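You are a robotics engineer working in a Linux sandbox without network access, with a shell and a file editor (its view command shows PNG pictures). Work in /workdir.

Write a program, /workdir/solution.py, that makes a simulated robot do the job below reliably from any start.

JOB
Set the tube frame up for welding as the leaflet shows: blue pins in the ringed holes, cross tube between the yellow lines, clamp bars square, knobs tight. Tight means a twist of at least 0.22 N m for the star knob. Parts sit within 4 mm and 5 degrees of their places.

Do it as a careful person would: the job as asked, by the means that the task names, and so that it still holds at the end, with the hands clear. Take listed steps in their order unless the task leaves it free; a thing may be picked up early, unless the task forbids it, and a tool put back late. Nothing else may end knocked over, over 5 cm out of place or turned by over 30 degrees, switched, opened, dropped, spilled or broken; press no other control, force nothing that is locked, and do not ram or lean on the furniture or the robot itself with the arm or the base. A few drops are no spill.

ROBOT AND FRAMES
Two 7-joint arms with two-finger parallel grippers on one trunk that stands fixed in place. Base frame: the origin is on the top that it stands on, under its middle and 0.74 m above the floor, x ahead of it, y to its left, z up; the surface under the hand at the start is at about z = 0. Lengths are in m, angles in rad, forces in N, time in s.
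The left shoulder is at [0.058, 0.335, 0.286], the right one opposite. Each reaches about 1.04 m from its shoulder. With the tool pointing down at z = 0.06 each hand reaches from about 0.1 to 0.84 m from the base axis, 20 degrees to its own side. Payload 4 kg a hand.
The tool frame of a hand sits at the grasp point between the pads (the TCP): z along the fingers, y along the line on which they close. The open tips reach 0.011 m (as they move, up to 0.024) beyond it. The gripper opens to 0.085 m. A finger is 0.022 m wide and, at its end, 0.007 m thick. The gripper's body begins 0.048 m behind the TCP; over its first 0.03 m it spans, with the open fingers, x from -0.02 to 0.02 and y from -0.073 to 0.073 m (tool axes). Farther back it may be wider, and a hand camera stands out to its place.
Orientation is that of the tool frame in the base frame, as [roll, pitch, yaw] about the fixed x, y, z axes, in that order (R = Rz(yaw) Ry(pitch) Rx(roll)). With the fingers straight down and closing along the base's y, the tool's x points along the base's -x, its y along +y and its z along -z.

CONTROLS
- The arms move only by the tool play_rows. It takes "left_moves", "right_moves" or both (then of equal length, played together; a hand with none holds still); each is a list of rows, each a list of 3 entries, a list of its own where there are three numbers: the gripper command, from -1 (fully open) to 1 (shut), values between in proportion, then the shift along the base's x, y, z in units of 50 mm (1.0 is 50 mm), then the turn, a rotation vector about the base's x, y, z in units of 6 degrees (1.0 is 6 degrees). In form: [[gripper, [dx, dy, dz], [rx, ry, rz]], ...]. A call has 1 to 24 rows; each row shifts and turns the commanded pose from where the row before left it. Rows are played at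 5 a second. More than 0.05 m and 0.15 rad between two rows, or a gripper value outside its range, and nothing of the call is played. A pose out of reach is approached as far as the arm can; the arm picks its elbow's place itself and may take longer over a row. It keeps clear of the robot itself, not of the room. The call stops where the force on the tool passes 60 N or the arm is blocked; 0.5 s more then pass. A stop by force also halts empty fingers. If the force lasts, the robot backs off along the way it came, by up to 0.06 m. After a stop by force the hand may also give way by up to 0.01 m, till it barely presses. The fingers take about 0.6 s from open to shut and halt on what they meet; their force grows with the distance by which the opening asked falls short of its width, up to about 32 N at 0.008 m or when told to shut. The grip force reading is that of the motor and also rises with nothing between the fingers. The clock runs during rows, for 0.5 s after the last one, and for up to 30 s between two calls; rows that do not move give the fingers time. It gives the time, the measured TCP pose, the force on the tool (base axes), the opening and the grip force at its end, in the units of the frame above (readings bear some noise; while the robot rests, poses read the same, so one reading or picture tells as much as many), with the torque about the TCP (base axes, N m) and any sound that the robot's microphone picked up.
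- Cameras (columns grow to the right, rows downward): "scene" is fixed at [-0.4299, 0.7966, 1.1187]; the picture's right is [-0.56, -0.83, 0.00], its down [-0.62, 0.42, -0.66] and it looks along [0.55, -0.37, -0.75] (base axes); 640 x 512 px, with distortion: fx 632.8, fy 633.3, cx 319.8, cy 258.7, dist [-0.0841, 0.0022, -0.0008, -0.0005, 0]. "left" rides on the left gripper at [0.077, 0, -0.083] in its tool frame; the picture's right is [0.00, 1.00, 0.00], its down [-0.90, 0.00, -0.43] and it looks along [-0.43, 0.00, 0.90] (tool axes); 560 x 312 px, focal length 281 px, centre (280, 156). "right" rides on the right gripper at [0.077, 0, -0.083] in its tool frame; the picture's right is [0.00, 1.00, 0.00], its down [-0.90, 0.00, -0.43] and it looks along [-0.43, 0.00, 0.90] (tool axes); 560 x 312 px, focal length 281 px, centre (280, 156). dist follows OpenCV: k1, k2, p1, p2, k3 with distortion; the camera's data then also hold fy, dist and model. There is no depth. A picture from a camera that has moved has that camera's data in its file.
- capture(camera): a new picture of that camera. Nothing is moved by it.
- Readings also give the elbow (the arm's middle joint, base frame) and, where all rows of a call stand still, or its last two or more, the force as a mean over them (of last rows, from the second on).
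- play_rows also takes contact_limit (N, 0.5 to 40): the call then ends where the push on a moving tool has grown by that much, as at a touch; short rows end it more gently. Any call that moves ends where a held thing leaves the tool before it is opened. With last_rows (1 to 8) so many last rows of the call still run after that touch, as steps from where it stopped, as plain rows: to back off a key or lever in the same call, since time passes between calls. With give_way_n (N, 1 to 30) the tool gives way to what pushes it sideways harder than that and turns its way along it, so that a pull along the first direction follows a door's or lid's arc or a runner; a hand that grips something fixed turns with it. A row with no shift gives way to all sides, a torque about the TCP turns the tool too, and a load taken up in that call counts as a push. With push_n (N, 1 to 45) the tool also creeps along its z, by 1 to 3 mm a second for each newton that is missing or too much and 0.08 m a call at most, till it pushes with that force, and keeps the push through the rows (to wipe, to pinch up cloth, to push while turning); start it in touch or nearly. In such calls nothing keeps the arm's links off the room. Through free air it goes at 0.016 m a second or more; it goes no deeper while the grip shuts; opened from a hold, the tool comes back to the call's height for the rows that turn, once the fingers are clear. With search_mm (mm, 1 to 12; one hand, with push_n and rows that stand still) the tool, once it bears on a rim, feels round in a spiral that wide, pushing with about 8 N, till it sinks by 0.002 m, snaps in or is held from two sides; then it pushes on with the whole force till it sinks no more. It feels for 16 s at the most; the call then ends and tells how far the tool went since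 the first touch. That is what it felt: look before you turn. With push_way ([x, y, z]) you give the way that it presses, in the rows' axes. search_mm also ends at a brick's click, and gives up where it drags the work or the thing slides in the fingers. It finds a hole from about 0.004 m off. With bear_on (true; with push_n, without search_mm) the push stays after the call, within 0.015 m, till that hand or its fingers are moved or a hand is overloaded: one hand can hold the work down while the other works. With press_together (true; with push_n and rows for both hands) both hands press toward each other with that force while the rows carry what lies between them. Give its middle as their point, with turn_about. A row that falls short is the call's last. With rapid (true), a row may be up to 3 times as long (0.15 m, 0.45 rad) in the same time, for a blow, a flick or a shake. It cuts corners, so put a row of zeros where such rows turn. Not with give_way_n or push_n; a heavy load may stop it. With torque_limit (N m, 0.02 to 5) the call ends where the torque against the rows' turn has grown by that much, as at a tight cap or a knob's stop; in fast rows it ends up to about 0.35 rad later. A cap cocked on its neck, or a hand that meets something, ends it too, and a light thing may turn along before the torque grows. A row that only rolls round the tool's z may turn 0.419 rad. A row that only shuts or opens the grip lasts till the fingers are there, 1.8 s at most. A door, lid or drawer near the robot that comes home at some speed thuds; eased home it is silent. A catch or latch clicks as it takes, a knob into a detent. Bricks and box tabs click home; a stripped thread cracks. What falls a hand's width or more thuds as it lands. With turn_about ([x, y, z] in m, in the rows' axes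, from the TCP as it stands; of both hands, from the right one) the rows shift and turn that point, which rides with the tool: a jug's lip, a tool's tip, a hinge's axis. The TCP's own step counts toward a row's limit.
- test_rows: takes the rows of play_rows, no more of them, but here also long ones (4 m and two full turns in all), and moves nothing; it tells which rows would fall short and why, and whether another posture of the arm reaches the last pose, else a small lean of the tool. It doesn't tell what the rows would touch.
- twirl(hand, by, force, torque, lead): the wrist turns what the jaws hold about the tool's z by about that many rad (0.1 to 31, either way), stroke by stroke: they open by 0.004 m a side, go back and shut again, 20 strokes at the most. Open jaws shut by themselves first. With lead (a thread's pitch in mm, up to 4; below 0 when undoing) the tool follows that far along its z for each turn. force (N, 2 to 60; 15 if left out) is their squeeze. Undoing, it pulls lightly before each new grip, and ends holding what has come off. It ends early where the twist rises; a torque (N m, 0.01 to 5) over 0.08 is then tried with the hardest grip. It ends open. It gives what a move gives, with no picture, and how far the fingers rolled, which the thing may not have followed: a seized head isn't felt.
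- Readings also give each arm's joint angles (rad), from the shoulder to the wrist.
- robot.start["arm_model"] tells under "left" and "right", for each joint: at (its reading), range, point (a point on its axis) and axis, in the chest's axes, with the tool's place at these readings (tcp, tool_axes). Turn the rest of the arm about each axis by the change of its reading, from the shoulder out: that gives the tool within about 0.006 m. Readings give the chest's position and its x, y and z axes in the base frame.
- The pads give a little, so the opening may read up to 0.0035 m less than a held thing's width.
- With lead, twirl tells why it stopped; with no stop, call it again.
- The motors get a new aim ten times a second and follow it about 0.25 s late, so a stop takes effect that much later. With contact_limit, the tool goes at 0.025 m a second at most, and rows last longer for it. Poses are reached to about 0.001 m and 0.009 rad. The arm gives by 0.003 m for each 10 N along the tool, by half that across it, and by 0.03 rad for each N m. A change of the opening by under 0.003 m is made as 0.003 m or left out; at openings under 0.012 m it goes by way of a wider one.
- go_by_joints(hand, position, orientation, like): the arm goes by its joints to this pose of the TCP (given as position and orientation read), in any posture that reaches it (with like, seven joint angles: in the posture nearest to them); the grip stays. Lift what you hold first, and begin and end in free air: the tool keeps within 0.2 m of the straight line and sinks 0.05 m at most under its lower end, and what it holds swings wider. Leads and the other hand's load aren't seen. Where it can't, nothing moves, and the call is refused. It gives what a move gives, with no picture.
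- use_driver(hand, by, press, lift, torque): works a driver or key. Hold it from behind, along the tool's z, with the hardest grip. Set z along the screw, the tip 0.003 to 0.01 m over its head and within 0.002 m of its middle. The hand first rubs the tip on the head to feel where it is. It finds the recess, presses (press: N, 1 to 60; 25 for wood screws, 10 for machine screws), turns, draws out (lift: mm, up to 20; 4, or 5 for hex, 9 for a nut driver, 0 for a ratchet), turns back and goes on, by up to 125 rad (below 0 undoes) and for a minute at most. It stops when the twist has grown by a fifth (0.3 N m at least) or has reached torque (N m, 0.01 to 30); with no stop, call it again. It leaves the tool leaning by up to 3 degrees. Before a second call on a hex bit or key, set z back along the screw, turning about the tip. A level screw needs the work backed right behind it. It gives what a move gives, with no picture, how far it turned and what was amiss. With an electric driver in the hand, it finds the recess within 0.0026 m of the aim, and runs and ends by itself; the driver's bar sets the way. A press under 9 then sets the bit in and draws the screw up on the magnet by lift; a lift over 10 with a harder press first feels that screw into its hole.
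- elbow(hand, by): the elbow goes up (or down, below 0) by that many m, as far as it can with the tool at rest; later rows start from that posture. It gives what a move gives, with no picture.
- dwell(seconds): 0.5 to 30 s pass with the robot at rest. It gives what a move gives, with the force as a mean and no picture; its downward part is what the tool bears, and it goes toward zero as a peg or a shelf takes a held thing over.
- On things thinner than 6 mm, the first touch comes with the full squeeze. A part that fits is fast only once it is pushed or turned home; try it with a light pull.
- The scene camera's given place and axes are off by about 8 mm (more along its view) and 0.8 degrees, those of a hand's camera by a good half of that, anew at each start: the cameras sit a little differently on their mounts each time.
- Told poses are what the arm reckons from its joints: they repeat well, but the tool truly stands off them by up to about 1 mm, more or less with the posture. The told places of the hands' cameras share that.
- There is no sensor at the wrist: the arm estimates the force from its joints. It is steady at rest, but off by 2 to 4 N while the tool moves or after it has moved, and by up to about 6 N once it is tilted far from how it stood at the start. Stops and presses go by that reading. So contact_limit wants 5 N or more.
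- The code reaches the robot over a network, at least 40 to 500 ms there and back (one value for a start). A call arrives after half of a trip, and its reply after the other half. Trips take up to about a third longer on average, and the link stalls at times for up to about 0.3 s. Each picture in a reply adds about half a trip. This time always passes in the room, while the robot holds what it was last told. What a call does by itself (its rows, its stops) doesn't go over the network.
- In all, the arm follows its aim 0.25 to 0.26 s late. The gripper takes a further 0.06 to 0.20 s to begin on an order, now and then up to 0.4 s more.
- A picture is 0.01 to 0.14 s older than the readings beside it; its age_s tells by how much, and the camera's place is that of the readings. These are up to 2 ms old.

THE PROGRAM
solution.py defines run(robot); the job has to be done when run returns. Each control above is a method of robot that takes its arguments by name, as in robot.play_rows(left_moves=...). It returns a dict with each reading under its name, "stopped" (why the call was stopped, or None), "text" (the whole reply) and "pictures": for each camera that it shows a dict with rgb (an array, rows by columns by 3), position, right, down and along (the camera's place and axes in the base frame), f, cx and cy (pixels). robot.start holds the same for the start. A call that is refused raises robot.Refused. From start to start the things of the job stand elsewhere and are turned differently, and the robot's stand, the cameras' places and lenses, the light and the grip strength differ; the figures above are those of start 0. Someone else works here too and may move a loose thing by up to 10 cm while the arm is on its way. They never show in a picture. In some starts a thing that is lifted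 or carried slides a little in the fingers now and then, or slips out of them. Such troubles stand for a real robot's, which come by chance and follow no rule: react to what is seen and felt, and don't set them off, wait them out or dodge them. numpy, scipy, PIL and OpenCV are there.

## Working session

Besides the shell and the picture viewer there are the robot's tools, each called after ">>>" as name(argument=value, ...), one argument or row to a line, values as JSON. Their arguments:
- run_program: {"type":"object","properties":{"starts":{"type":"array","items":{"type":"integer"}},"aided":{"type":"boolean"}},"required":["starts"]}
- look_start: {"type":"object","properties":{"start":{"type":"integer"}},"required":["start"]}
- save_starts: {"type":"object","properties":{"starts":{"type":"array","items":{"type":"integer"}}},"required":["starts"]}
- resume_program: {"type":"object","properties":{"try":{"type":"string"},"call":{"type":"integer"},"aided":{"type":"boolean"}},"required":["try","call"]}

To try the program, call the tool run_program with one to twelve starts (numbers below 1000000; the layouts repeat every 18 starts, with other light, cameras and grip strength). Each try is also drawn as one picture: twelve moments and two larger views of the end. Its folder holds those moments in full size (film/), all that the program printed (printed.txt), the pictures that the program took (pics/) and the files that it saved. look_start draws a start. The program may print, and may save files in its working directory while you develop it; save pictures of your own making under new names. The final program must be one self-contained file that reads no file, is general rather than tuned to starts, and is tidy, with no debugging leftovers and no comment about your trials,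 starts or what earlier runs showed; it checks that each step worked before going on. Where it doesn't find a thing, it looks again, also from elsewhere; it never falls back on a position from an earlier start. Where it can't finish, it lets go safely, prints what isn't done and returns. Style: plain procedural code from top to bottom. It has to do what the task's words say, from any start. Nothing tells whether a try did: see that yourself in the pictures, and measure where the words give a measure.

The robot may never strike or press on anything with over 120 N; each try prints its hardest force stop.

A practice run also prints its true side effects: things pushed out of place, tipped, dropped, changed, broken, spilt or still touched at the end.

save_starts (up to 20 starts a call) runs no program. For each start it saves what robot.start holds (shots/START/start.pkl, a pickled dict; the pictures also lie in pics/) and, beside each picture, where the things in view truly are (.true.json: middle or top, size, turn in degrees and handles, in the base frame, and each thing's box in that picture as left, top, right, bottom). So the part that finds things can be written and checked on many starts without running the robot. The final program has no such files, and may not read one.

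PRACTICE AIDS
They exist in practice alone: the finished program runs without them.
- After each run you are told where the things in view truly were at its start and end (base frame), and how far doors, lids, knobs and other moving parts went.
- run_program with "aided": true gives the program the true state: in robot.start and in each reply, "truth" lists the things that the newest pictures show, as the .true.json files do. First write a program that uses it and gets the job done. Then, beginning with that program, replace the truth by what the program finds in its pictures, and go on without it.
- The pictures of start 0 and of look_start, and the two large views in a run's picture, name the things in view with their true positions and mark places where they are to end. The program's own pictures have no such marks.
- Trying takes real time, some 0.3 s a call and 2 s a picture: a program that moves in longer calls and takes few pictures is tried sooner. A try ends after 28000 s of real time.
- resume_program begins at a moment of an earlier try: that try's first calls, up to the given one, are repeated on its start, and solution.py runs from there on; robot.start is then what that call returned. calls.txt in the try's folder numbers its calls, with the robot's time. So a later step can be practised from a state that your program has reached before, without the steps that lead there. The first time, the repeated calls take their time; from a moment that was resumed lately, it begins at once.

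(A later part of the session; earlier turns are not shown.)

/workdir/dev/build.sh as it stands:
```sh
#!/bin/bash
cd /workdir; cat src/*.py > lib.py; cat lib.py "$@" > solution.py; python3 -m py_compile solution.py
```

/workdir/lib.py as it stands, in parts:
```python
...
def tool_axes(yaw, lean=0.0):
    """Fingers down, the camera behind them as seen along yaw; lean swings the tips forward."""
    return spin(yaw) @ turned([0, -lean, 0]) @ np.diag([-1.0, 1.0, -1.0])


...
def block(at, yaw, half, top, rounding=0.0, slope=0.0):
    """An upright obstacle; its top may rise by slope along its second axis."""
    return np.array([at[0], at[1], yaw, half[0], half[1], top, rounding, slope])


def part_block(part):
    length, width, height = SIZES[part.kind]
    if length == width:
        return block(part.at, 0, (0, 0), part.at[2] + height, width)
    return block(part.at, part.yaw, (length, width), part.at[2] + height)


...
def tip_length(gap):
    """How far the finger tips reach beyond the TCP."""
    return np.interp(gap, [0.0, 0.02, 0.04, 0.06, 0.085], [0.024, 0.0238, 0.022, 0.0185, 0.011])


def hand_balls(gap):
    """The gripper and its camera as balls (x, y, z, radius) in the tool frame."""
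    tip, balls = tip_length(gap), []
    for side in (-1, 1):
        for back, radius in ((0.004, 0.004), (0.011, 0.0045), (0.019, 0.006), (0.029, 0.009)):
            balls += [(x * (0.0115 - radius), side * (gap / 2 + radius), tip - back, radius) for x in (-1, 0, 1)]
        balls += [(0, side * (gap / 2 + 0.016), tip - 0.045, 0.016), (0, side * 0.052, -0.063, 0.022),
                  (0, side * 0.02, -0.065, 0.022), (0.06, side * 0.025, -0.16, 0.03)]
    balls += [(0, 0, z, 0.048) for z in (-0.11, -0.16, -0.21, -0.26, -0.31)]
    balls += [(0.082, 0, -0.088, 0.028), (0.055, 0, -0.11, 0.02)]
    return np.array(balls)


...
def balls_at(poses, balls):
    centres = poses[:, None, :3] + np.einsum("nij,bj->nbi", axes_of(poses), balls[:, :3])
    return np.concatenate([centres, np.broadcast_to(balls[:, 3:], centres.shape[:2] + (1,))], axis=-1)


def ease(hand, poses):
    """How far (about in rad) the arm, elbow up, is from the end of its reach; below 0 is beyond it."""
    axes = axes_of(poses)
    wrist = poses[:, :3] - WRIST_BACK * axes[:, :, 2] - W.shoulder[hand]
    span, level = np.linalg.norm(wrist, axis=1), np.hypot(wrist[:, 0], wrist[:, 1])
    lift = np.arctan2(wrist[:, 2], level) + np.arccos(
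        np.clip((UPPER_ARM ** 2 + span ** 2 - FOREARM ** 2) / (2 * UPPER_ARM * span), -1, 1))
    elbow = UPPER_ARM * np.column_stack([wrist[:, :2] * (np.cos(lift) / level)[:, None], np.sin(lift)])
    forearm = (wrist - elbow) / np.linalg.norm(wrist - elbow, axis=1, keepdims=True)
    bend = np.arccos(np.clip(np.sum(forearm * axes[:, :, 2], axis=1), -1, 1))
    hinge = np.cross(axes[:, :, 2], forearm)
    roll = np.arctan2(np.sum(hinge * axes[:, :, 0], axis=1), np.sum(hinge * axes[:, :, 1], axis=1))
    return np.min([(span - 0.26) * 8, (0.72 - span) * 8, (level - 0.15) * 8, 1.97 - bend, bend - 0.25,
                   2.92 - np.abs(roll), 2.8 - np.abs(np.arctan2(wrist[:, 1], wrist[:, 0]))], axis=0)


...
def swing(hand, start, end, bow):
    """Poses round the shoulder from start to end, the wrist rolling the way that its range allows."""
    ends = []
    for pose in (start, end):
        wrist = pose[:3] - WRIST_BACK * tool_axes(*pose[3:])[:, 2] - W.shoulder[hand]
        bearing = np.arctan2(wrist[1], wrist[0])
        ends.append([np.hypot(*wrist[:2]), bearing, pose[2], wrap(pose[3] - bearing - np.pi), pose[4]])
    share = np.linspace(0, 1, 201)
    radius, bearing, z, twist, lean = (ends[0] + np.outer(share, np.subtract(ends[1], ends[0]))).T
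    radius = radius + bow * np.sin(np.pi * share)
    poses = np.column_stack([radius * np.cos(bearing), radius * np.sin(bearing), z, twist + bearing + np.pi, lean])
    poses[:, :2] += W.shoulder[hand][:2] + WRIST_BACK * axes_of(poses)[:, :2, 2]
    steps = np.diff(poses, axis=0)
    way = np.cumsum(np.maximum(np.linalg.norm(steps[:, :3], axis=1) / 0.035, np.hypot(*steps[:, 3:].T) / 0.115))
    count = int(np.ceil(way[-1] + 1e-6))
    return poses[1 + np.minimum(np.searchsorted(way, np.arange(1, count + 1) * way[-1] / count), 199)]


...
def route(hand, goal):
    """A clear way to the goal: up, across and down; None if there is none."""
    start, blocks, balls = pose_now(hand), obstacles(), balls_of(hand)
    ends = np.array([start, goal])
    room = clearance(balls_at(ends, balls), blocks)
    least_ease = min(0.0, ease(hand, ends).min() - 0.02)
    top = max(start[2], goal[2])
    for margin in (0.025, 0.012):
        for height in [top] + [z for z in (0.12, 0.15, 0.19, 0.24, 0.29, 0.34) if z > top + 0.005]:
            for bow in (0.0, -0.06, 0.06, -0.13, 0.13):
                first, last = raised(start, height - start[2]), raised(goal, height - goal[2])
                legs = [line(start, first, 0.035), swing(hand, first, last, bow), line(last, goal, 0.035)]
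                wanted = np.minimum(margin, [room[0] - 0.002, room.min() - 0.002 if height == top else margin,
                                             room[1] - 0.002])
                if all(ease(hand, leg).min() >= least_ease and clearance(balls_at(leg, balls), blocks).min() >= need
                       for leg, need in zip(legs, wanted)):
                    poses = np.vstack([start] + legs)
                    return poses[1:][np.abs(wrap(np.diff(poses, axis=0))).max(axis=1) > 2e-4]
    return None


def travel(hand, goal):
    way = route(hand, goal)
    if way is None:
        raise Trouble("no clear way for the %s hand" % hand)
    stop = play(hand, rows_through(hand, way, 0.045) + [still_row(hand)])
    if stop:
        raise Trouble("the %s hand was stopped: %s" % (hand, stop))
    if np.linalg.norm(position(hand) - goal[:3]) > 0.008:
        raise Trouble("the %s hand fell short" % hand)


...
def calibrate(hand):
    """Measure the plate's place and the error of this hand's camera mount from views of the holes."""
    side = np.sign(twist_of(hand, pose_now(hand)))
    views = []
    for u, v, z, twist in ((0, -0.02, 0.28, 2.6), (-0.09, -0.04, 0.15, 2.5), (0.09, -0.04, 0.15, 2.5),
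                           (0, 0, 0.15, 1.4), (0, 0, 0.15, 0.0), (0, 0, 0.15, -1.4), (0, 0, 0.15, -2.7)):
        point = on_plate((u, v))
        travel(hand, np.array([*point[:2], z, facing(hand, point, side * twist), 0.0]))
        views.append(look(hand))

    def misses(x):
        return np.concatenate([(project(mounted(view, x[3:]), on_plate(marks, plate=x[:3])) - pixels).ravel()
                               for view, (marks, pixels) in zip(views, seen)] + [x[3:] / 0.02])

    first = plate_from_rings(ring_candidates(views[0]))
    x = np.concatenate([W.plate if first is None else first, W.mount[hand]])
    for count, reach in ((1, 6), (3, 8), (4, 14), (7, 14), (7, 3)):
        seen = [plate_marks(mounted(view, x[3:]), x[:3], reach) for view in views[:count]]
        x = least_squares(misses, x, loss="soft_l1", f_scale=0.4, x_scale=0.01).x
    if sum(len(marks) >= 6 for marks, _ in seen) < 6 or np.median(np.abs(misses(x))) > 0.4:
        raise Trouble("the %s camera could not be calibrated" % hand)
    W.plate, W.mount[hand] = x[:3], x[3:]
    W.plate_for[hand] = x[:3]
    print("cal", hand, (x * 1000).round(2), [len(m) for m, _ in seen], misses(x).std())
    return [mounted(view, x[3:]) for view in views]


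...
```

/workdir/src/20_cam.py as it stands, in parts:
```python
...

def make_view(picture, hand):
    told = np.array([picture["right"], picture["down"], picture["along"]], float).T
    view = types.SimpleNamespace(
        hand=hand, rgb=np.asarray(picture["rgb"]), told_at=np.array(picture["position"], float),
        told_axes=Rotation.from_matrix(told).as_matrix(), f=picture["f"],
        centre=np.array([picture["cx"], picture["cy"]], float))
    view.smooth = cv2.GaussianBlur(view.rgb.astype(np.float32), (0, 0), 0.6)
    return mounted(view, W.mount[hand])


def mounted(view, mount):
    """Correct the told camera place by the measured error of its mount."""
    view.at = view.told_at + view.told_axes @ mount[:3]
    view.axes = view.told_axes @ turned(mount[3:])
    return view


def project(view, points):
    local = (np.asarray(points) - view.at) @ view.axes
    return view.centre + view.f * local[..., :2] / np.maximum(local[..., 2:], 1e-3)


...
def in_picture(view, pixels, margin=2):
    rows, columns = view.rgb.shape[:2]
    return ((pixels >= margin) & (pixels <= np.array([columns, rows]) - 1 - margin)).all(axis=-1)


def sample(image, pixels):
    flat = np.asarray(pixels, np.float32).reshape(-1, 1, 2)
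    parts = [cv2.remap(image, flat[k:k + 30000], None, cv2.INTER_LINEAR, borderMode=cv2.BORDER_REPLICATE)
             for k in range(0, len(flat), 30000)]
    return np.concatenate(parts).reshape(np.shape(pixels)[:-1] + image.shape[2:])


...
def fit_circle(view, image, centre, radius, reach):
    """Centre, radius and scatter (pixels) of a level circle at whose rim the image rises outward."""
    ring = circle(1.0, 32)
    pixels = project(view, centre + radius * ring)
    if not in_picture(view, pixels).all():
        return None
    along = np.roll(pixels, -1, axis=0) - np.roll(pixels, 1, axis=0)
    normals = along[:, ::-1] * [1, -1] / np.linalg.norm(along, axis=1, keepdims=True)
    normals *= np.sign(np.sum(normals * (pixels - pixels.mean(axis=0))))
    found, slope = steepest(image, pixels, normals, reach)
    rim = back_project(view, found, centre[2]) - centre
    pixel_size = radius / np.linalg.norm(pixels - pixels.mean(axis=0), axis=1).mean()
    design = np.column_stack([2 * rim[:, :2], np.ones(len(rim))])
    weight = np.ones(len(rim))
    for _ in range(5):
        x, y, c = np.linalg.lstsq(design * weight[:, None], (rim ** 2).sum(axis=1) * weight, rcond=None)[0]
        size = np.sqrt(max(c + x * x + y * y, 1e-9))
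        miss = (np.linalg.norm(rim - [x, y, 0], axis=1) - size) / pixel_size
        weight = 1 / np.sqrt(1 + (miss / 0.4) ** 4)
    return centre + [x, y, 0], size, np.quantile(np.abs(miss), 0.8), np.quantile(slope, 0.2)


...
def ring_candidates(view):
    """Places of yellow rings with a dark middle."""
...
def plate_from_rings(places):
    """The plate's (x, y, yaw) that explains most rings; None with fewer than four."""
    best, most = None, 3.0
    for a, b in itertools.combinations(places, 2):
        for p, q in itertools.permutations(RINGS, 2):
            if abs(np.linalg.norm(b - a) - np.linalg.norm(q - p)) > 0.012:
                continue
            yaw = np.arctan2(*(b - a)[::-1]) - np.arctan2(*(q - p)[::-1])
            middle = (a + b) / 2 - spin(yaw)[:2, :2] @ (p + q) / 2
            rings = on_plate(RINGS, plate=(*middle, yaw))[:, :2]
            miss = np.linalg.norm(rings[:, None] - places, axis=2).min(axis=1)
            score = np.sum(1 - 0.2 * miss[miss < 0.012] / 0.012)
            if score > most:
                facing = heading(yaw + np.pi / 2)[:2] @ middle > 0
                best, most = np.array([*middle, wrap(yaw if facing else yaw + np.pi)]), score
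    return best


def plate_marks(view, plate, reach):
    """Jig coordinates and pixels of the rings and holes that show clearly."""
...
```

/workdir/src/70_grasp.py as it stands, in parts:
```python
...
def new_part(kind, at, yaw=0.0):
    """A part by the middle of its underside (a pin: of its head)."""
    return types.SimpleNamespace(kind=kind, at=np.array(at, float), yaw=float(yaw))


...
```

View /workdir/view/a.png

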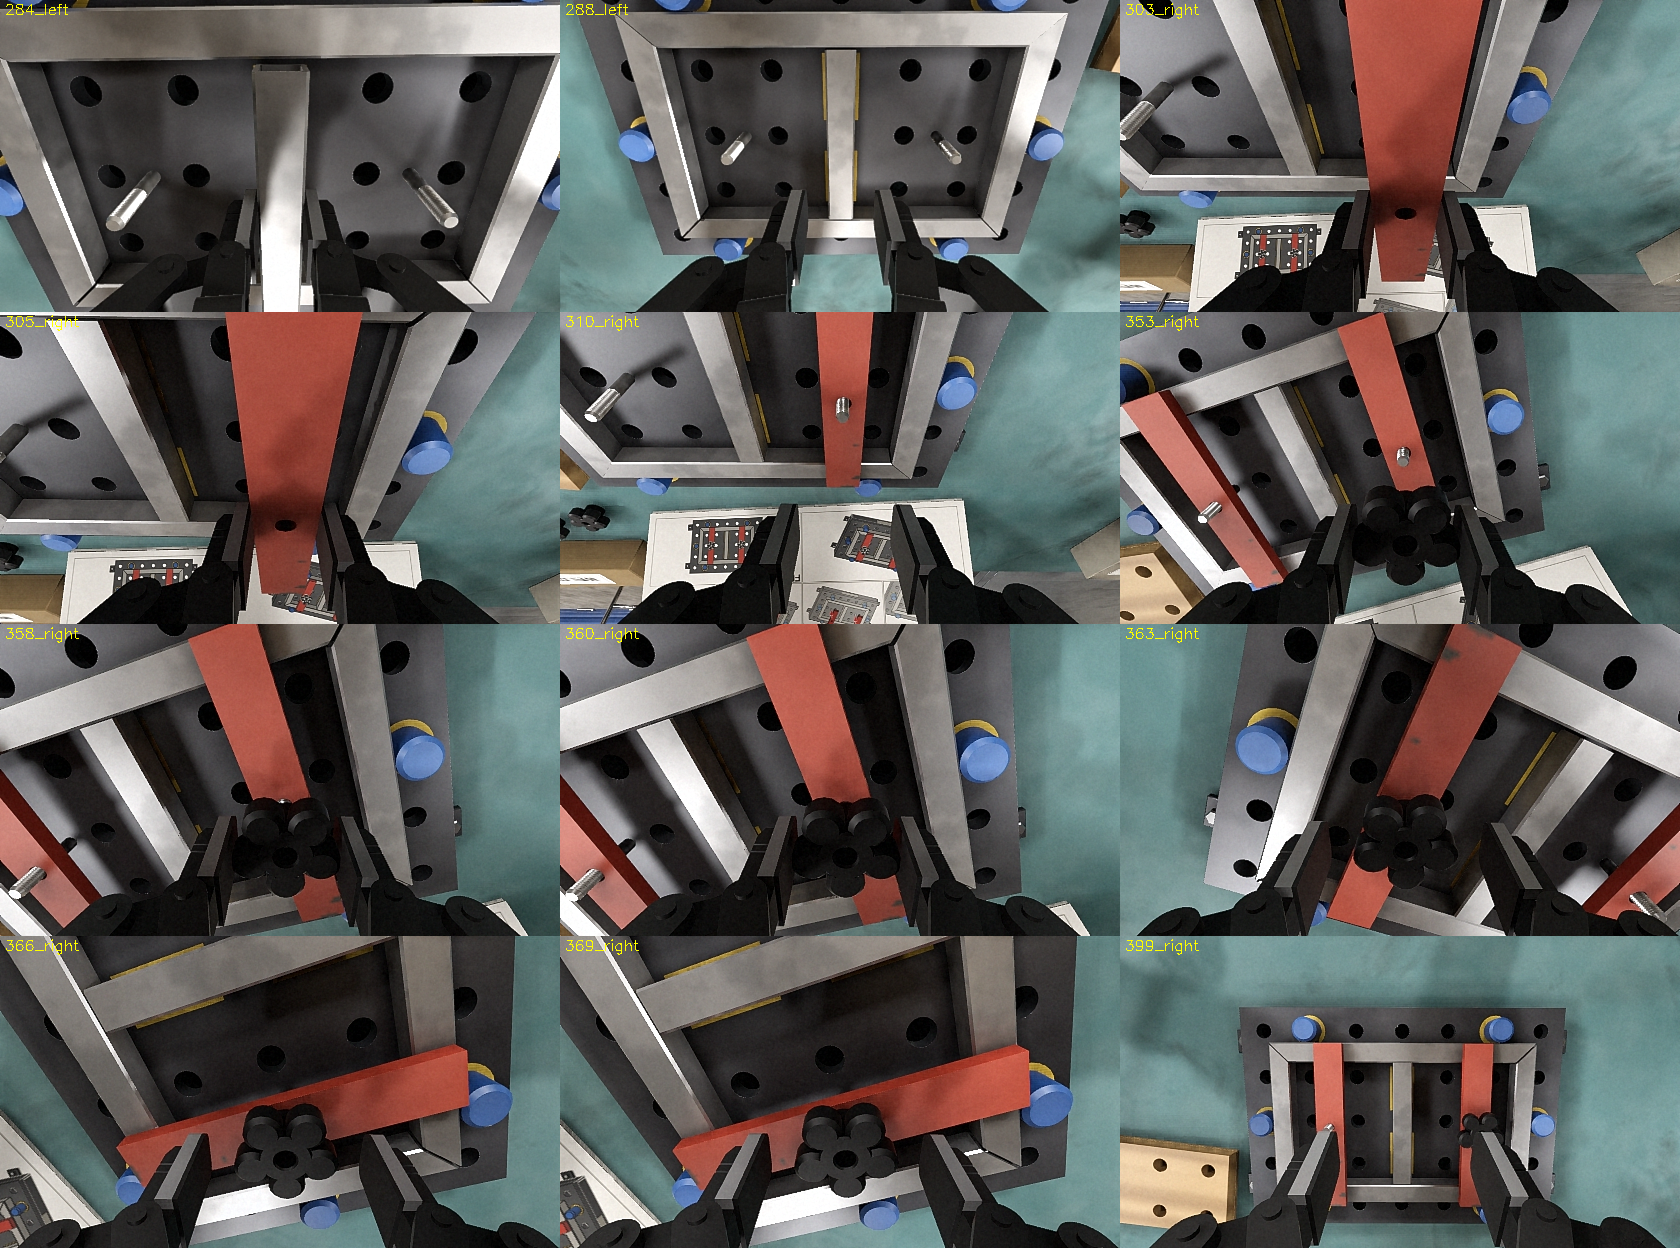

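```bash
cd /workdir
python3 -c "
import pickle,cv2,numpy as np
def L(n): return pickle.load(open(f'runs/003_start9/{n}.pkl','rb'))['pictures']['right']['rgb'][::-1,::-1,::-1]
def c(im,x,y,s=100,g=0.45): 
    a=cv2.resize(np.ascontiguousarray(im[y:y+s,x:x+s]),(400,400),interpolation=cv2.INTER_CUBIC)
    return np.clip(255*(a/255.)**g*1.3,0,255).astype(np.uint8)
R=lambda n:cv2.imread(f'runs/008_start1/pics/{n}_right.png')[::-1,::-1]
cv2.imwrite('view/a.png',np.vstack([np.hstack([c(L('P4'),232,100),c(L('P4'),460,20),c(L('P2'),405,30,80),c(R(353),210,20,130)]),np.hstack([c(R(369),210,30,130),c(L('P4'),385,215,96,0.9),c(R(305),225,50,100,0.9),c(cv2.imread('runs/006_start1/pics/062_right.png'),235,160,100,0.7)])]))
"
```

```text
(no output)
```

View /workdir/view/a.png

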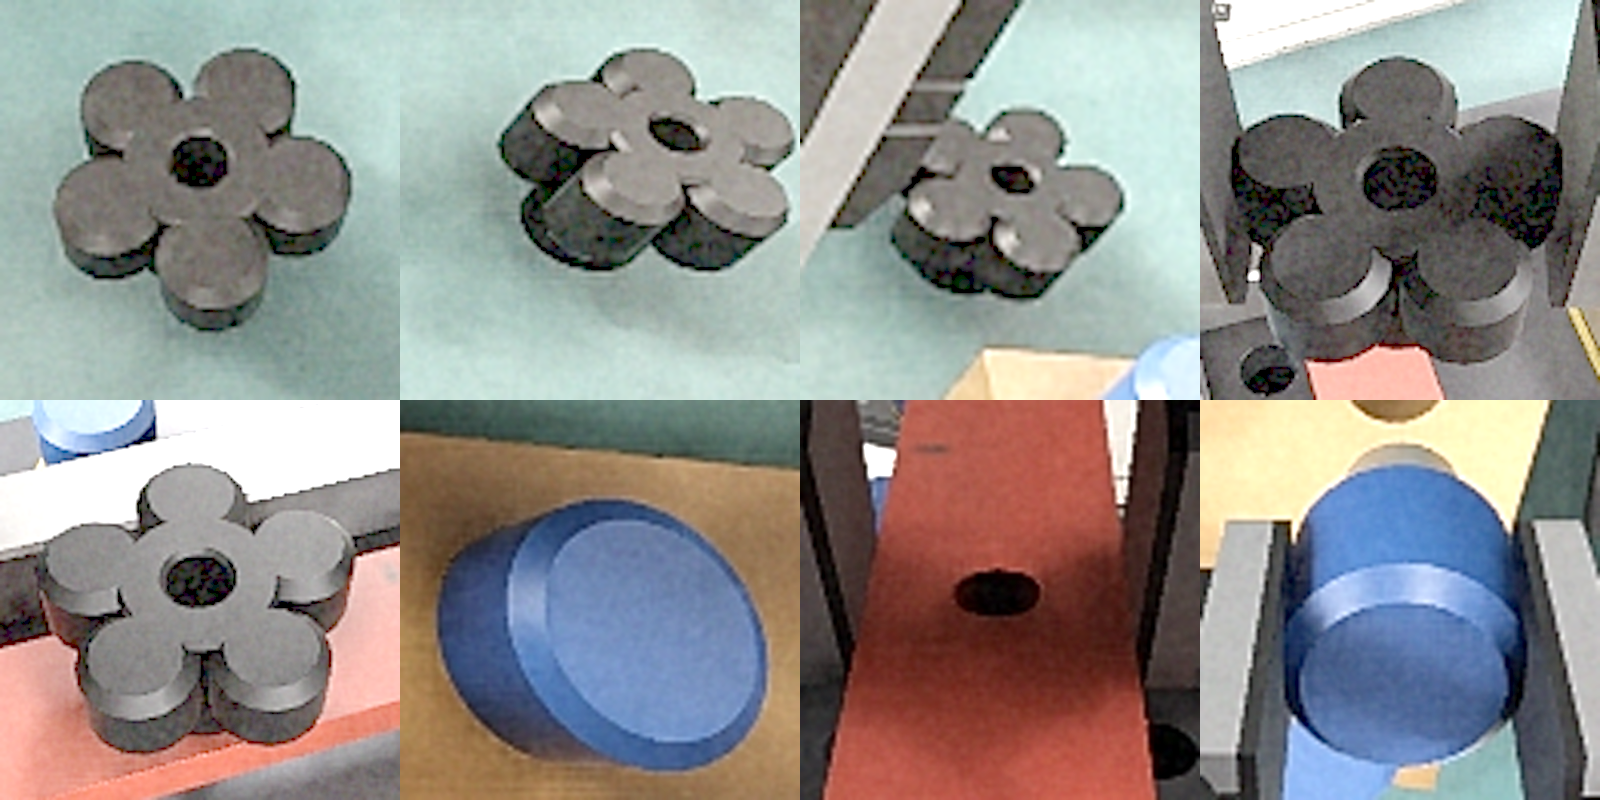

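```bash
cd /workdir
rm src/70_grasp.py
cat > src/10_head.py <<'E'
"""Set a tube frame up for welding: stop pins, tubes, cross tube, clamp bars, star knobs.

The hand cameras are first calibrated on the holes of the jig plate. Each part is then found in
their pictures, picked up, measured in the fingers, put in its place and checked there.
"""
import itertools
from types import SimpleNamespace

import cv2
import numpy as np
from scipy import ndimage
from scipy.optimize import least_squares
from scipy.spatial.transform import Rotation

# The jig, in its own frame: u along the long side, v away from the robot.
PLATE_TOP = 0.036
PLATE_HALF = (0.175, 0.125)
HOLES = np.array([(0.05 * i, 0.05 * j) for i in range(-3, 4) for j in range(-2, 3)])
RINGS = np.array([(-0.15, 0), (-0.1, 0.1), (-0.1, -0.1), (0.1, 0.1), (0.1, -0.1), (0.15, 0)])
STUDS = np.array([(-0.075, 0.0), (0.075, 0.0)])
STUD_HEIGHT = 0.046

# Half sizes of the parts (of a pin, its head). A mitred tube's long side is toward its +y.
HALF = {"pin": (0.0125, 0.0125, 0.011), "long tube": (0.1365, 0.01, 0.01),
        "short tube": (0.0865, 0.01, 0.01), "cross tube": (0.066, 0.01, 0.01),
        "clamp bar": (0.086, 0.014, 0.005), "knob": (0.0225, 0.0225, 0.012)}
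TUBES = ("long tube", "short tube", "cross tube")
ROUND = ("pin", "knob")
PIN_BLOCK_TOP = 0.022
CLUTTER_TOP = 0.055

# The robot.
HANDS = ("left", "right")
CAMERA_AT = np.array([0.077, 0.0, -0.083])
CAMERA_AXES = np.array([[0, 1, 0], [-0.9025, 0, -0.4307], [-0.4307, 0, 0.9025]]).T
UPPER_ARM, FOREARM, WRIST_BACK = 0.4208, 0.3143, 0.3095
FINGERS_DOWN = np.diag([-1.0, 1.0, -1.0])
UP = np.array([0.0, 0.0, 1.0])

# The map of the bench top.
CELL = 0.004
MAP_CORNER = np.array([-0.5, -0.9])
MAP_POINTS = np.stack(np.meshgrid(np.arange(440) * CELL + MAP_CORNER[0], np.arange(520) * CELL + MAP_CORNER[1],
                                  [0.0]), axis=-1)[:, :, 0]

# What is known of the robot and the bench as the job goes on.
W = SimpleNamespace()


class Trouble(Exception):
    """A step did not go as planned."""


# ---------------------------------------------------------------- geometry

def wrap(angle):
    return (angle + np.pi) % (2 * np.pi) - np.pi


def unit(vectors):
    return vectors / np.maximum(np.linalg.norm(vectors, axis=-1, keepdims=True), 1e-12)


def heading(angle):
    return np.array([np.cos(angle), np.sin(angle), 0.0])


def bearing(vector):
    return np.arctan2(vector[1], vector[0])


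def spin(angle):
    c, s = np.cos(angle), np.sin(angle)
    return np.array([[c, -s, 0], [s, c, 0], [0, 0, 1.0]])


def turned(vector):
    return Rotation.from_rotvec(vector).as_matrix()


def axes_of(poses):
    """Tool axes of poses (x, y, z, yaw, lean, roll).

    With no lean or roll the fingers point down and the camera is behind them as seen along yaw.
    """
    return Rotation.from_euler("xyz", np.asarray(poses)[..., [5, 4, 3]] * [1, -1, 1]).as_matrix() @ FINGERS_DOWN


def pose_of(at, axes):
    angles = Rotation.from_matrix(axes @ FINGERS_DOWN).as_euler("xyz")
    return np.concatenate([at, angles[..., ::-1] * [1, -1, 1]], axis=-1)


def moved(pose, by):
    return pose + np.concatenate([by, np.zeros(3)])


def raised(pose, by):
    return moved(pose, by * UP)


def circle(radius, z=0.0, count=24):
    angles = np.arange(count) * 2 * np.pi / count
    return np.stack([radius * np.cos(angles), radius * np.sin(angles), np.full(count, z)], axis=1)


def on_plate(uv, height=0.0, plate=None):
    """Base-frame points for jig coordinates."""
    x, y, yaw = W.plate if plate is None else plate
    return np.array([x, y, PLATE_TOP + height]) + np.asarray(uv, float)[..., :2] @ spin(yaw)[:, :2].T


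def to_plate(points):
    return (np.asarray(points)[..., :2] - W.plate[:2]) @ spin(W.plate[2])[:2, :2]


def over_plate(points, margin=0.0):
    return (np.abs(to_plate(points)) < np.add(PLATE_HALF, margin)).all(axis=-1)

E
python3 - <<'E'
s=open('/workdir/src/20_cam.py').read()
s=s.replace("types.SimpleNamespace","SimpleNamespace").replace("circle(1.0, 32)","circle(1.0, count=32)")
s=s.replace("def make_view(picture, hand):","def make_view(picture, hand, gap):")
s=s.replace("hand=hand, rgb=","hand=hand, gap=gap, rgb=")
s=s.replace("np.arctan2(*(b - a)[::-1]) - np.arctan2(*(q - p)[::-1])","bearing(b - a) - bearing(q - p)")
s=s.replace('''    view.smooth = cv2.GaussianBlur(view.rgb.astype(np.float32), (0, 0), 0.6)
''','''    view.smooth = cv2.GaussianBlur(view.rgb.astype(np.float32), (0, 0), 0.6)
    view.tool_axes = view.told_axes @ CAMERA_AXES.T
    view.tool_at = view.told_at - view.tool_axes @ CAMERA_AT
''')
open('/workdir/src/20_cam.py','w').write(s)
E
cat > src/30_arm.py <<'E'

# ---------------------------------------------------------------- driving the arms

def note(reply):
    W.now = reply
    return reply


def pose_now(hand):
    return pose_of(np.array(W.now[hand + "_position"], float),
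                   Rotation.from_euler("xyz", W.now[hand + "_orientation"]).as_matrix())


def opening(hand):
    return W.now[hand + "_finger_gap"]


def difference(goal, pose):
    change = goal - pose
    change[..., 3] = wrap(change[..., 3])
    return change


def line(start, end, step):
    """Poses along a straight move, close enough together to be one row each."""
    change = difference(end, start)
    count = int(np.ceil(max(np.linalg.norm(change[:3]) / step, np.linalg.norm(change[3:]) / 0.11, 1e-3)))
    return start + np.outer(np.arange(1, count + 1) / count, change)


def rows_through(hand, poses, step):
    """Rows for play_rows that lead from the present pose through the given ones."""
    rows, last = [], pose_now(hand)
    for goal in poses:
        for pose in line(last, goal, step):
            turn = Rotation.from_matrix(axes_of(pose) @ axes_of(last).T).as_rotvec()
            rows.append([W.grip[hand], ((pose - last)[:3] / 0.05).tolist(), (turn / np.radians(6)).tolist()])
            last = pose
    return rows


def still_row(hand):
    return [W.grip[hand], [0.0, 0.0, 0.0], [0.0, 0.0, 0.0]]


def play(hand, rows, **options):
    """Play rows, as many as there are; returns why they were stopped, if they were."""
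    for k in range(0, len(rows), 24):
        if note(W.robot.play_rows(**{hand + "_moves": rows[k:k + 24]}, **options))["stopped"]:
            return W.now["stopped"]
    return None


def set_jaws(hand, gap):
    W.grip[hand] = float(np.clip(1 - gap / 0.0425, -1, 1))
    play(hand, [still_row(hand)])


def shift(hand, goal, step=0.02, **options):
    """A straight move; returns why it was stopped, if it was."""
    return play(hand, rows_through(hand, [goal], step) + [still_row(hand)], **options)


def look(hand):
    return make_view(W.robot.capture(camera=hand)["pictures"][hand], hand, opening(hand))

E
cat > src/40_plan.py <<'E'

# ---------------------------------------------------------------- reach and clearance

def block(at, yaw, half, top, rounding=0.0, slope=0.0):
    """An upright obstacle; its top may rise by slope along its second axis."""
    return np.array([at[0], at[1], yaw, half[0], half[1], top, rounding, slope])


def tall_obstacles():
    """The camera mast, the arms' columns and the leaflet."""
    blocks = [block((0, 0), 0, (0, 0), 0.13, 0.055), block((-0.03, 0), 0, (0.06, 0.012), 1.5, 0.02)]
    blocks += [block(W.shoulder[hand], 0, (0, 0), 0.36, 0.052) for hand in HANDS]
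    return blocks + ([] if W.leaflet is None else [W.leaflet])


def obstacles(but=None):
    blocks = tall_obstacles()
    if W.plate is not None:
        blocks.append(block(W.plate, W.plate[2], PLATE_HALF, PLATE_TOP))
        blocks += [block(stud, 0, (0, 0), PLATE_TOP + STUD_HEIGHT, 0.004) for stud in on_plate(STUDS)]
    for part in W.parts:
        if part is not but:
            blocks.append(part_block(part))
        if in_pin_block(part):
            blocks.append(block(part.at, 0, (0, 0), PIN_BLOCK_TOP, 0.035))
    return np.array(blocks)


def block_distances(points, blocks):
    x, y, yaw, length, width, top, rounding, slope = np.transpose(blocks)
    dx, dy = points[..., 0, None] - x, points[..., 1, None] - y
    along, across = dx * np.cos(yaw) + dy * np.sin(yaw), dy * np.cos(yaw) - dx * np.sin(yaw)
    beside = np.hypot(np.maximum(np.abs(along) - length, 0), np.maximum(np.abs(across) - width, 0)) - rounding
    above = (points[..., 2, None] - top - slope * np.minimum(across, 0.6 * width)) / np.hypot(1, slope)
    return np.where((beside > 0) & (above > 0), np.hypot(beside, above), np.maximum(beside, above)).min(axis=-1)


def map_value(image, points):
    return sample(image, (points[..., :2] - MAP_CORNER) / CELL)


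def clearance(balls, blocks):
    """The least distance of balls (..., n, 4) from the blocks and from the clutter on the bench."""
    clutter = np.maximum(map_value(W.clutter_distance, balls), balls[..., 2] - CLUTTER_TOP)
    return (np.minimum(block_distances(balls, blocks), clutter) - balls[..., 3]).min(axis=-1)


def tip_length(gap):
    """How far the finger tips reach beyond the TCP."""
    return np.interp(gap, [0.0, 0.025, 0.04, 0.06, 0.085], [0.024, 0.0237, 0.0224, 0.0189, 0.011])


def hand_balls(gap):
    """The gripper and its camera as balls (x, y, z, radius) in the tool frame."""
    tip, balls = tip_length(gap), []
    for side in (-1, 1):
        for back, radius in ((0.004, 0.004), (0.011, 0.0045), (0.019, 0.006), (0.029, 0.009)):
            balls += [(x * (0.0115 - radius), side * (gap / 2 + radius), tip - back, radius) for x in (-1, 0, 1)]
        balls += [(0, side * (gap / 2 + 0.016), tip - 0.045, 0.016), (0, side * 0.052, -0.063, 0.022),
                  (0, side * 0.02, -0.065, 0.022), (0.06, side * 0.025, -0.16, 0.03)]
    balls += [(0, 0, z, 0.048) for z in (-0.11, -0.16, -0.21, -0.26, -0.31)]
    balls += [(0.082, 0, -0.088, 0.028), (0.055, 0, -0.11, 0.02)]
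    return np.array(balls)


def balls_at(poses, balls):
    centres = poses[:, None, :3] + np.einsum("nij,bj->nbi", axes_of(poses), balls[:, :3])
    return np.concatenate([centres, np.broadcast_to(balls[:, 3:], centres.shape[:2] + (1,))], axis=-1)


def wrist_of(hand, poses):
    """Where the wrist is, as seen from the shoulder."""
    return poses[..., :3] - WRIST_BACK * axes_of(poses)[..., 2] - W.shoulder[hand]


def twist_of(hand, poses):
    """The wrist's roll from the middle of its range, where the camera points away from the shoulder."""
    return wrap(poses[..., 3] - bearing(wrist_of(hand, poses).T) - np.pi)


def ease(hand, poses):
    """How far (about in rad) the arm, elbow up, is from the end of its reach; below 0 is beyond it."""
    axes, wrist = axes_of(poses), wrist_of(hand, poses)
    span, level = np.linalg.norm(wrist, axis=1), np.hypot(wrist[:, 0], wrist[:, 1])
    lift = np.arctan2(wrist[:, 2], level) + np.arccos(
        np.clip((UPPER_ARM ** 2 + span ** 2 - FOREARM ** 2) / (2 * UPPER_ARM * span), -1, 1))
    elbow = UPPER_ARM * np.column_stack([wrist[:, :2] * (np.cos(lift) / level)[:, None], np.sin(lift)])
    forearm = unit(wrist - elbow)
    bend = np.arccos(np.clip(np.sum(forearm * axes[:, :, 2], axis=1), -1, 1))
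    hinge = np.cross(axes[:, :, 2], forearm)
    roll = np.arctan2(np.sum(hinge * axes[:, :, 0], axis=1), np.sum(hinge * axes[:, :, 1], axis=1))
    return np.min([(span - 0.26) * 8, (0.72 - span) * 8, (level - 0.15) * 8, 1.97 - bend, bend - 0.25,
                   2.92 - np.abs(roll), 2.8 - np.abs(bearing(wrist.T))], axis=0)


# ---------------------------------------------------------------- ways through the air

def swing(hand, start, end, bow):
    """Poses round the shoulder from start to end, the wrist rolling the way that its range allows."""
    first, last = ([np.hypot(*wrist_of(hand, pose)[:2]), bearing(wrist_of(hand, pose)), pose[2],
                    twist_of(hand, pose), *pose[4:]] for pose in (start, end))
    share = np.linspace(0, 1, 401)
    radius, round_, z, twist, lean, roll = (first + np.outer(share, np.subtract(last, first))).T
    radius = radius + bow * np.sin(np.pi * share)
    poses = np.column_stack([radius * np.cos(round_), radius * np.sin(round_), z, twist + round_ + np.pi, lean, roll])
    poses[:, :2] += W.shoulder[hand][:2] + WRIST_BACK * axes_of(poses)[:, :2, 2]
    steps = np.diff(poses, axis=0)
    way = np.cumsum(np.maximum(np.linalg.norm(steps[:, :3], axis=1) / 0.03, np.linalg.norm(steps[:, 3:], axis=1) / 0.09))
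    count = int(np.ceil(way[-1] + 1e-6))
    return poses[1 + np.minimum(np.searchsorted(way, np.arange(1, count + 1) * way[-1] / count), 399)]


def route(hand, goal):
    """A clear way to the goal: up, across and down; None if there is none."""
    start, blocks, balls = pose_now(hand), obstacles(), hand_balls(opening(hand))
    if W.held[hand]:
        balls = np.vstack([balls, part_balls(W.held[hand])])
    ends = np.array([start, goal])
    room = clearance(balls_at(ends, balls), blocks) - 0.002
    least_ease = min(0.0, ease(hand, ends).min() - 0.03)
    top = max(start[2], goal[2])
    for margin in (0.02, 0.01):
        for height in [top] + [z for z in (0.1, 0.12, 0.14, 0.17, 0.2, 0.24, 0.29, 0.34) if z > top + 0.005]:
            first, last = raised(start, height - start[2]), raised(goal, height - goal[2])
            level_room = clearance(balls_at(np.array([first, last]), balls), blocks).min() - 0.002
            wanted = np.minimum(margin, [room[0], max(level_room, 0.006), room[1]])
            for bow in (0.0, -0.06, 0.06, -0.13, 0.13):
                legs = [line(start, first, 0.03), swing(hand, first, last, bow), line(last, goal, 0.03)]
                if all(ease(hand, leg).min() >= least_ease and clearance(balls_at(leg, balls), blocks).min() >= need
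                       for leg, need in zip(legs, wanted)):
                    poses = np.vstack([start] + legs)
                    return poses[1:][np.abs(wrap(np.diff(poses, axis=0))).max(axis=1) > 2e-4]
    return None


def follow(hand, way):
    stop = play(hand, rows_through(hand, way, 0.04) + [still_row(hand)])
    if stop:
        raise Trouble("the %s hand was stopped: %s" % (hand, stop))
    miss = difference(way[-1], pose_now(hand)) if len(way) else np.zeros(6)
    if np.linalg.norm(miss[:3]) > 0.008 or np.linalg.norm(miss[3:]) > 0.06:
        raise Trouble("the %s hand fell short" % hand)


def travel(hand, goal):
    way = route(hand, goal)
    if way is None:
        raise Trouble("no clear way for the %s hand" % hand)
    follow(hand, way)


def upright(hand, point, z, twist):
    """The pose with the fingers down over a point and this roll of the wrist."""
    return np.array([*point[:2], z, wrap(bearing(point - W.shoulder[hand]) + np.pi + twist), 0.0, 0.0])


def park(hand):
    point = W.shoulder[hand] + 0.38 * heading(1.1 if hand == "left" else -0.9)
    travel(hand, upright(hand, point, 0.34, np.clip(twist_of(hand, pose_now(hand)), -2.3, 2.3)))


def take_over(hand):
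    """Give the bench to this hand: the other one gets out of its way."""
    if W.active != hand:
        park(HANDS[1 - HANDS.index(hand)])
        W.active = hand
    W.plate = W.plate_for.get(hand, W.plate)

E
cat > src/45_view.py <<'E'

# ---------------------------------------------------------------- choosing where to look from

def sight(poses, points, nearest):
    """How well each point shows from each pose: 0 if out of the picture, 1 from close above."""
    axes = axes_of(poses)
    rays = points - (poses[:, :3] + axes @ CAMERA_AT)[:, None]
    local = rays @ (axes @ CAMERA_AXES)
    distance = np.linalg.norm(rays, axis=-1)
    shown = ((np.abs(local[..., 0]) < 0.88 * local[..., 2]) & (local[..., 1] > -0.48 * local[..., 2])
             & (local[..., 1] < 0.1 * local[..., 2]))
    return shown * np.maximum(-rays[..., 2] / distance, 0) ** 2 * np.minimum(1, nearest / distance)


def unhidden(cameras, points):
    """Whether no tall obstacle stands between each camera and each point."""
    shares = np.linspace(0.05, 0.85, 9)[:, None]
    along = points[None, :, None] + shares * (cameras[:, None, None] - points[None, :, None])
    return block_distances(along, tall_obstacles()).min(axis=-1) > 0.003


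def go_and_look(hand, points, nearest, had, avoid=()):
    """Look from the pose that adds most to how well the points have been seen (had).

    Returns the view and how well it shows each point; the camera keeps away from the views to avoid.
    """
    aims = points[np.argsort(had, kind="stable")[:max(1, np.sum(had < 0.3))]]
    aims = np.vstack([aims[::len(aims) // 24 + 1], aims.mean(axis=0)])
    angles = np.array([(0, 0, 0, yaw, lean, 0) for yaw in np.arange(16) * np.pi / 8 for lean in (-0.45, -0.2, 0.1, 0.4)])
    axes = axes_of(angles)
    poses = np.vstack([angles + np.pad(aim - axes @ (CAMERA_AT + distance * np.array([-0.28, 0, 0.96])), ((0, 0), (0, 3)))
                       for aim in aims for distance in nearest * np.array([0.85, 1.1, 1.45])])
    poses = poses[(ease(hand, poses) > 0.1) & (poses[:, 2] < 0.38)]
    if not len(poses):
        return None, None
    shown, now = sight(poses, points, nearest), pose_now(hand)
    cameras = poses[:, :3] + axes_of(poses) @ CAMERA_AT
    worth = (1 - 0.03 * np.abs(twist_of(hand, poses) - twist_of(hand, now))
             - 0.15 * np.linalg.norm(poses[:, :3] - now[:3], axis=1) - 0.1 * np.abs(poses[:, 4]))
    for view in avoid:
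        worth *= np.minimum(1, 0.1 + np.linalg.norm((cameras - view.at)[:, :2], axis=1) / (0.5 * nearest))
    best = np.argsort(-np.maximum(shown - had, 0).sum(axis=1) * worth)[:400]
    best = best[clearance(balls_at(poses[best], hand_balls(opening(hand))), obstacles()) > 0.03][:120]
    if not len(best):
        return None, None
    shown = shown[best] * unhidden(cameras[best], points)
    gain = np.maximum(shown - had, 0).sum(axis=1) * worth[best]
    for k in np.argsort(-gain)[:12]:
        way = route(hand, poses[best[k]]) if gain[k] > 0.02 * len(points) else None
        if way is not None and within_reach(hand, way):
            follow(hand, way)
            return look(hand), shown[k]
    return None, None


def within_reach(hand, way):
    """Ask the robot whether it can follow a way without meeting itself or a joint's end."""
    poses = np.vstack([pose_now(hand), way[::-1][::len(way) // 23 + 1][::-1]])
    if len(poses) < 2:
        return True
    axes = axes_of(poses)
    turns = Rotation.from_matrix(axes[1:] @ axes[:-1].transpose(0, 2, 1)).as_rotvec()
    rows = [[W.grip[hand], (step / 0.05).tolist(), (turn / np.radians(6)).tolist()]
            for step, turn in zip(np.diff(poses[:, :3], axis=0), turns)]
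    return "fall short" not in W.robot.test_rows(**{hand + "_moves": rows})["text"]


def scan(hand, points, nearest=0.36, most=7):
    """Views, one after the other, till the points that this hand can see have all been seen."""
    points = points[block_distances(points, tall_obstacles()) > 0.01]
    had = np.zeros(len(points))
    while len(points) and most > 0 and np.mean(had < 0.3) > 0.02:
        view, shown = go_and_look(hand, points, nearest, had)
        if view is None:
            return
        had, most = np.maximum(had, np.where(shown > 0.3, 1.0, shown)), most - 1
        yield view


def bench_points(u_from, u_to):
    points = on_plate([(u, v) for u in np.arange(u_from, u_to + 0.01, 0.045) for v in np.arange(-0.28, 0.38, 0.045)])
    return points * [1, 1, 0] + 0.02 * UP

E
cat > src/50_cal.py <<'E'

# ---------------------------------------------------------------- the plate, the cameras' mounts and the leaflet

def find_plate():
    places = np.zeros((0, 2))
    for x, y, lean in ((0.33, 0.11, -0.25), (0.40, 0.0, -0.25), (0.28, 0.2, -0.25), (0.3, -0.05, 0.0), (0.42, 0.15, 0.0)):
        travel("right", np.array([x, y, 0.35, 0.0, lean, 0.0]))
        view = look("right")
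        places = np.vstack([places, ring_candidates(view)])
        W.plate = plate_from_rings(places)
        if W.plate is not None:
            return view
    raise Trouble("the jig plate was not found")


def calibrate(hand):
    """Measure the plate's place and the error of this hand's camera mount from views of the holes."""
    side = np.sign(twist_of(hand, pose_now(hand)))
    views = []
    for u, v, z, twist in ((0, -0.02, 0.28, 2.6), (-0.09, -0.04, 0.15, 2.5), (0.09, -0.04, 0.15, 2.5),
                           (0, 0, 0.15, 1.3), (0, 0, 0.15, 0.0), (0, 0, 0.15, -1.3), (0, 0, 0.15, -2.5)):
        travel(hand, upright(hand, on_plate((u, v)), z, side * twist))
        views.append(look(hand))

    def misses(x):
        return np.concatenate([(project(mounted(view, x[3:]), on_plate(marks, plate=x[:3])) - pixels).ravel()
                               for view, (marks, pixels) in zip(views, seen)] + [x[3:] / 0.02])

    first = plate_from_rings(ring_candidates(views[0]))
    x = np.concatenate([W.plate if first is None else first, W.mount[hand]])
    for count, reach in ((1, 6), (3, 8), (4, 14), (7, 14), (7, 3)):
        seen = [plate_marks(mounted(view, x[3:]), x[:3], reach) for view in views[:count]]
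        x = least_squares(misses, x, loss="soft_l1", f_scale=0.4, x_scale=0.01).x
    if sum(len(marks) >= 6 for marks, _ in seen) < 6 or np.median(np.abs(misses(x))) > 0.4:
        raise Trouble("the %s camera could not be calibrated" % hand)
    W.plate, W.plate_for[hand], W.mount[hand] = x[:3], x[:3], x[3:]
    print("cal", hand, (x * 1000).round(2), [len(m) for m, _ in seen], misses(x).std())
    return [mounted(view, x[3:]) for view in views]


def leaflet_block(at, yaw):
    """The leaflet by the middle of its lower edge: a sheet that leans back by 30 degrees."""
    return block(at + 0.0965 * heading(yaw + np.pi / 2), yaw, (0.21, 0.0965), 0.167, slope=1.732)


def find_leaflet(views):
    """Find the pale sheet that stands behind the plate by its outline against the bench."""
    across, up = np.linspace(-0.19, 0.19, 14), np.linspace(0.02, 0.16, 7)
    edges = np.array([(u, 0.0, 0, 1) for u in across] + [(-0.21, s, 1, 0) for s in up] + [(0.21, s, -1, 0) for s in up])
    sheet = np.array([[1, 0, 0], [0, 0.5, 0.866]])
    inside, outside = (edges[:, :2] + 0.007 * edges[:, 2:]) @ sheet, (edges[:, :2] - 0.007 * edges[:, 2:]) @ sheet
    places = on_plate([(u, v) for u in np.arange(-0.16, 0.161, 0.006) for v in np.arange(0.13, 0.33, 0.005)]) * [1, 1, 0]
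    reds = [np.log(view.smooth[..., 0] + 10) for view in views]
    best = (0.0, None)
    for yaw in W.plate[2] + np.radians(np.arange(-16, 17, 2)):
        total, count = 0.0, 0.0
        for view, red in zip(views, reds):
            near, far = (project(view, places[:, None] + points @ spin(yaw).T) for points in (inside, outside))
            shown = in_view(view, near) & in_view(view, far)
            total += (shown * np.clip(sample(red, near) - sample(red, far), -0.4, 0.4) / 0.4)
            count += shown
        score = (total / np.maximum(count, 1)).mean(axis=1)
        if score.max() > best[0]:
            best = (score.max(), leaflet_block(places[score.argmax()], yaw))
    print("leaflet", best, to_plate(best[1][:2]))
    return best[1] if best[0] > 0.5 else None


def begin(robot):
    W.robot, W.plate, W.plate_for, W.leaflet, W.parts, W.active = robot, None, {}, None, [], None
    W.mount = {hand: np.zeros(6) for hand in HANDS}
    W.grip = {hand: -1.0 for hand in HANDS}
    W.held = {hand: None for hand in HANDS}
    W.bare = np.zeros(MAP_POINTS.shape[:2], bool)
    W.clutter_distance = np.zeros(MAP_POINTS.shape[:2], np.float32)
    note(robot.start)
    W.shoulder = {hand: np.add(robot.start["chest position"], robot.start["arm_model"][hand]["point"][0]) * [1, 1, 0]
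                  + robot.start["chest position"][2] * UP for hand in HANDS}

E
python3 - <<'E'
s=open('/workdir/src/20_cam.py').read()
s=s.replace('''def sample(image, pixels):''','''def finger_mask(view):
    """1 where the hand's own fingers may be in the picture."""
    mask, tip, half = np.zeros(view.rgb.shape[:2], np.uint8), tip_length(view.gap), view.gap / 2
    stations = [(tip + 0.001, half, half + 0.009, 0.0125), (tip - 0.02, half, half + 0.013, 0.0125),
                (tip - 0.039, half, half + 0.026, 0.0145), (-0.035, half + 0.002, 0.072, 0.021), (-0.05, 0.01, 0.075, 0.021)]
    for side, k in itertools.product((-1, 1), range(len(stations) - 1)):
        corners = np.array([(x * depth, side * y, z) for z, inner, outer, depth in stations[k:k + 2]
                            for x in (-1, 1) for y in (inner, outer)])
        pixels = project(view, view.tool_at + corners @ view.tool_axes.T)
        cv2.fillConvexPoly(mask, cv2.convexHull(np.round(pixels).astype(np.int32)), 1)
    return mask.astype(np.float32)


def in_view(view, pixels):
    """Whether pixels are in the picture and not behind the fingers."""
    return in_picture(view, pixels) & (sample(view.fingers, pixels) < 0.5)


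def sample(image, pixels):''')
s=s.replace('''    return mounted(view, W.mount[hand])
''','''    return remounted(view)


def remounted(view):
    view.fingers = finger_mask(mounted(view, W.mount[view.hand]))
    return view
''')
s=s.replace('''    flat = np.asarray(pixels, np.float32).reshape(-1, 1, 2)
    parts = [cv2.remap(image, flat[k:k + 30000], None, cv2.INTER_LINEAR, borderMode=cv2.BORDER_REPLICATE)
             for k in range(0, len(flat), 30000)]
    return np.concatenate(parts).reshape(np.shape(pixels)[:-1] + image.shape[2:])''','''    flat = np.clip(pixels, -1000, 2000).reshape(-1, 2)
    grid = np.zeros((len(flat) // 256 + 1, 256, 2), np.float32)
    grid.reshape(-1, 2)[:len(flat)] = flat
    values = cv2.remap(image, grid, None, cv2.INTER_LINEAR, borderMode=cv2.BORDER_REPLICATE)
    return values.reshape((-1,) + image.shape[2:])[:len(flat)].reshape(np.shape(pixels)[:-1] + image.shape[2:])''')
open('/workdir/src/20_cam.py','w').write(s)
s=open('/workdir/src/50_cal.py').read()
s=s.replace("return [mounted(view, x[3:]) for view in views]","return [remounted(view) for view in views]")
open('/workdir/src/50_cal.py','w').write(s)
E
cat > dev/common.py <<'E'
import pickle
np.set_printoptions(precision=4,suppress=True,linewidth=150)
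def st(h,tag=''):
    print(tag,'t',W.now['t'],pose_now(h),'F',W.now[h+'_force'],'Tz',W.now[h+'_ft_torque'][2],'gap',opening(h),W.now[h+'_finger_force'],str(W.now['stopped'])[:70])
def extra():
    print('   >>',[l for l in W.now['text'].split('\n') if not l.startswith(('left_','right_','chest','t:','left j','right j'))])
KIND={'stop pin':'pin','long mitred tube':'long tube','short mitred tube':'short tube','cross tube':'cross tube','clamp bar':'clamp bar','star knob':'knob'}
def slim(v): return {k:x for k,x in vars(v).items() if k in('hand','gap','rgb','told_at','told_axes','f','centre','tool_axes','tool_at')}
E
cat > dev/t5.py <<'E'
def run(robot):
    begin(robot); out={'truth':list(robot.start['truth'])}
    take_over('right'); v0=find_plate()
    for h,(a,b) in (('right',(0.2,0.7)),('left',(-0.66,-0.2))):
        take_over(h)
        views=calibrate(h)
        if h=='right':
            views.append(remounted(v0)); W.leaflet=find_leaflet(views)
        n=len(views)
        for v in scan(h,bench_points(a,b)):
            views.append(v); print(h,pose_now(h),W.now[h+'_joint angles']); out['truth']+=W.now['truth']
        out['truth']+=robot.dwell(seconds=0.5)['truth']
        out[h]=(W.plate,W.mount[h],n,[slim(v) for v in views])
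    out['leaflet']=W.leaflet
    pickle.dump(out,open('survey.pkl','wb'))
    print(' '*3000)
E
dev/build.sh dev/common.py dev/t5.py
```

```text
(no output)
```

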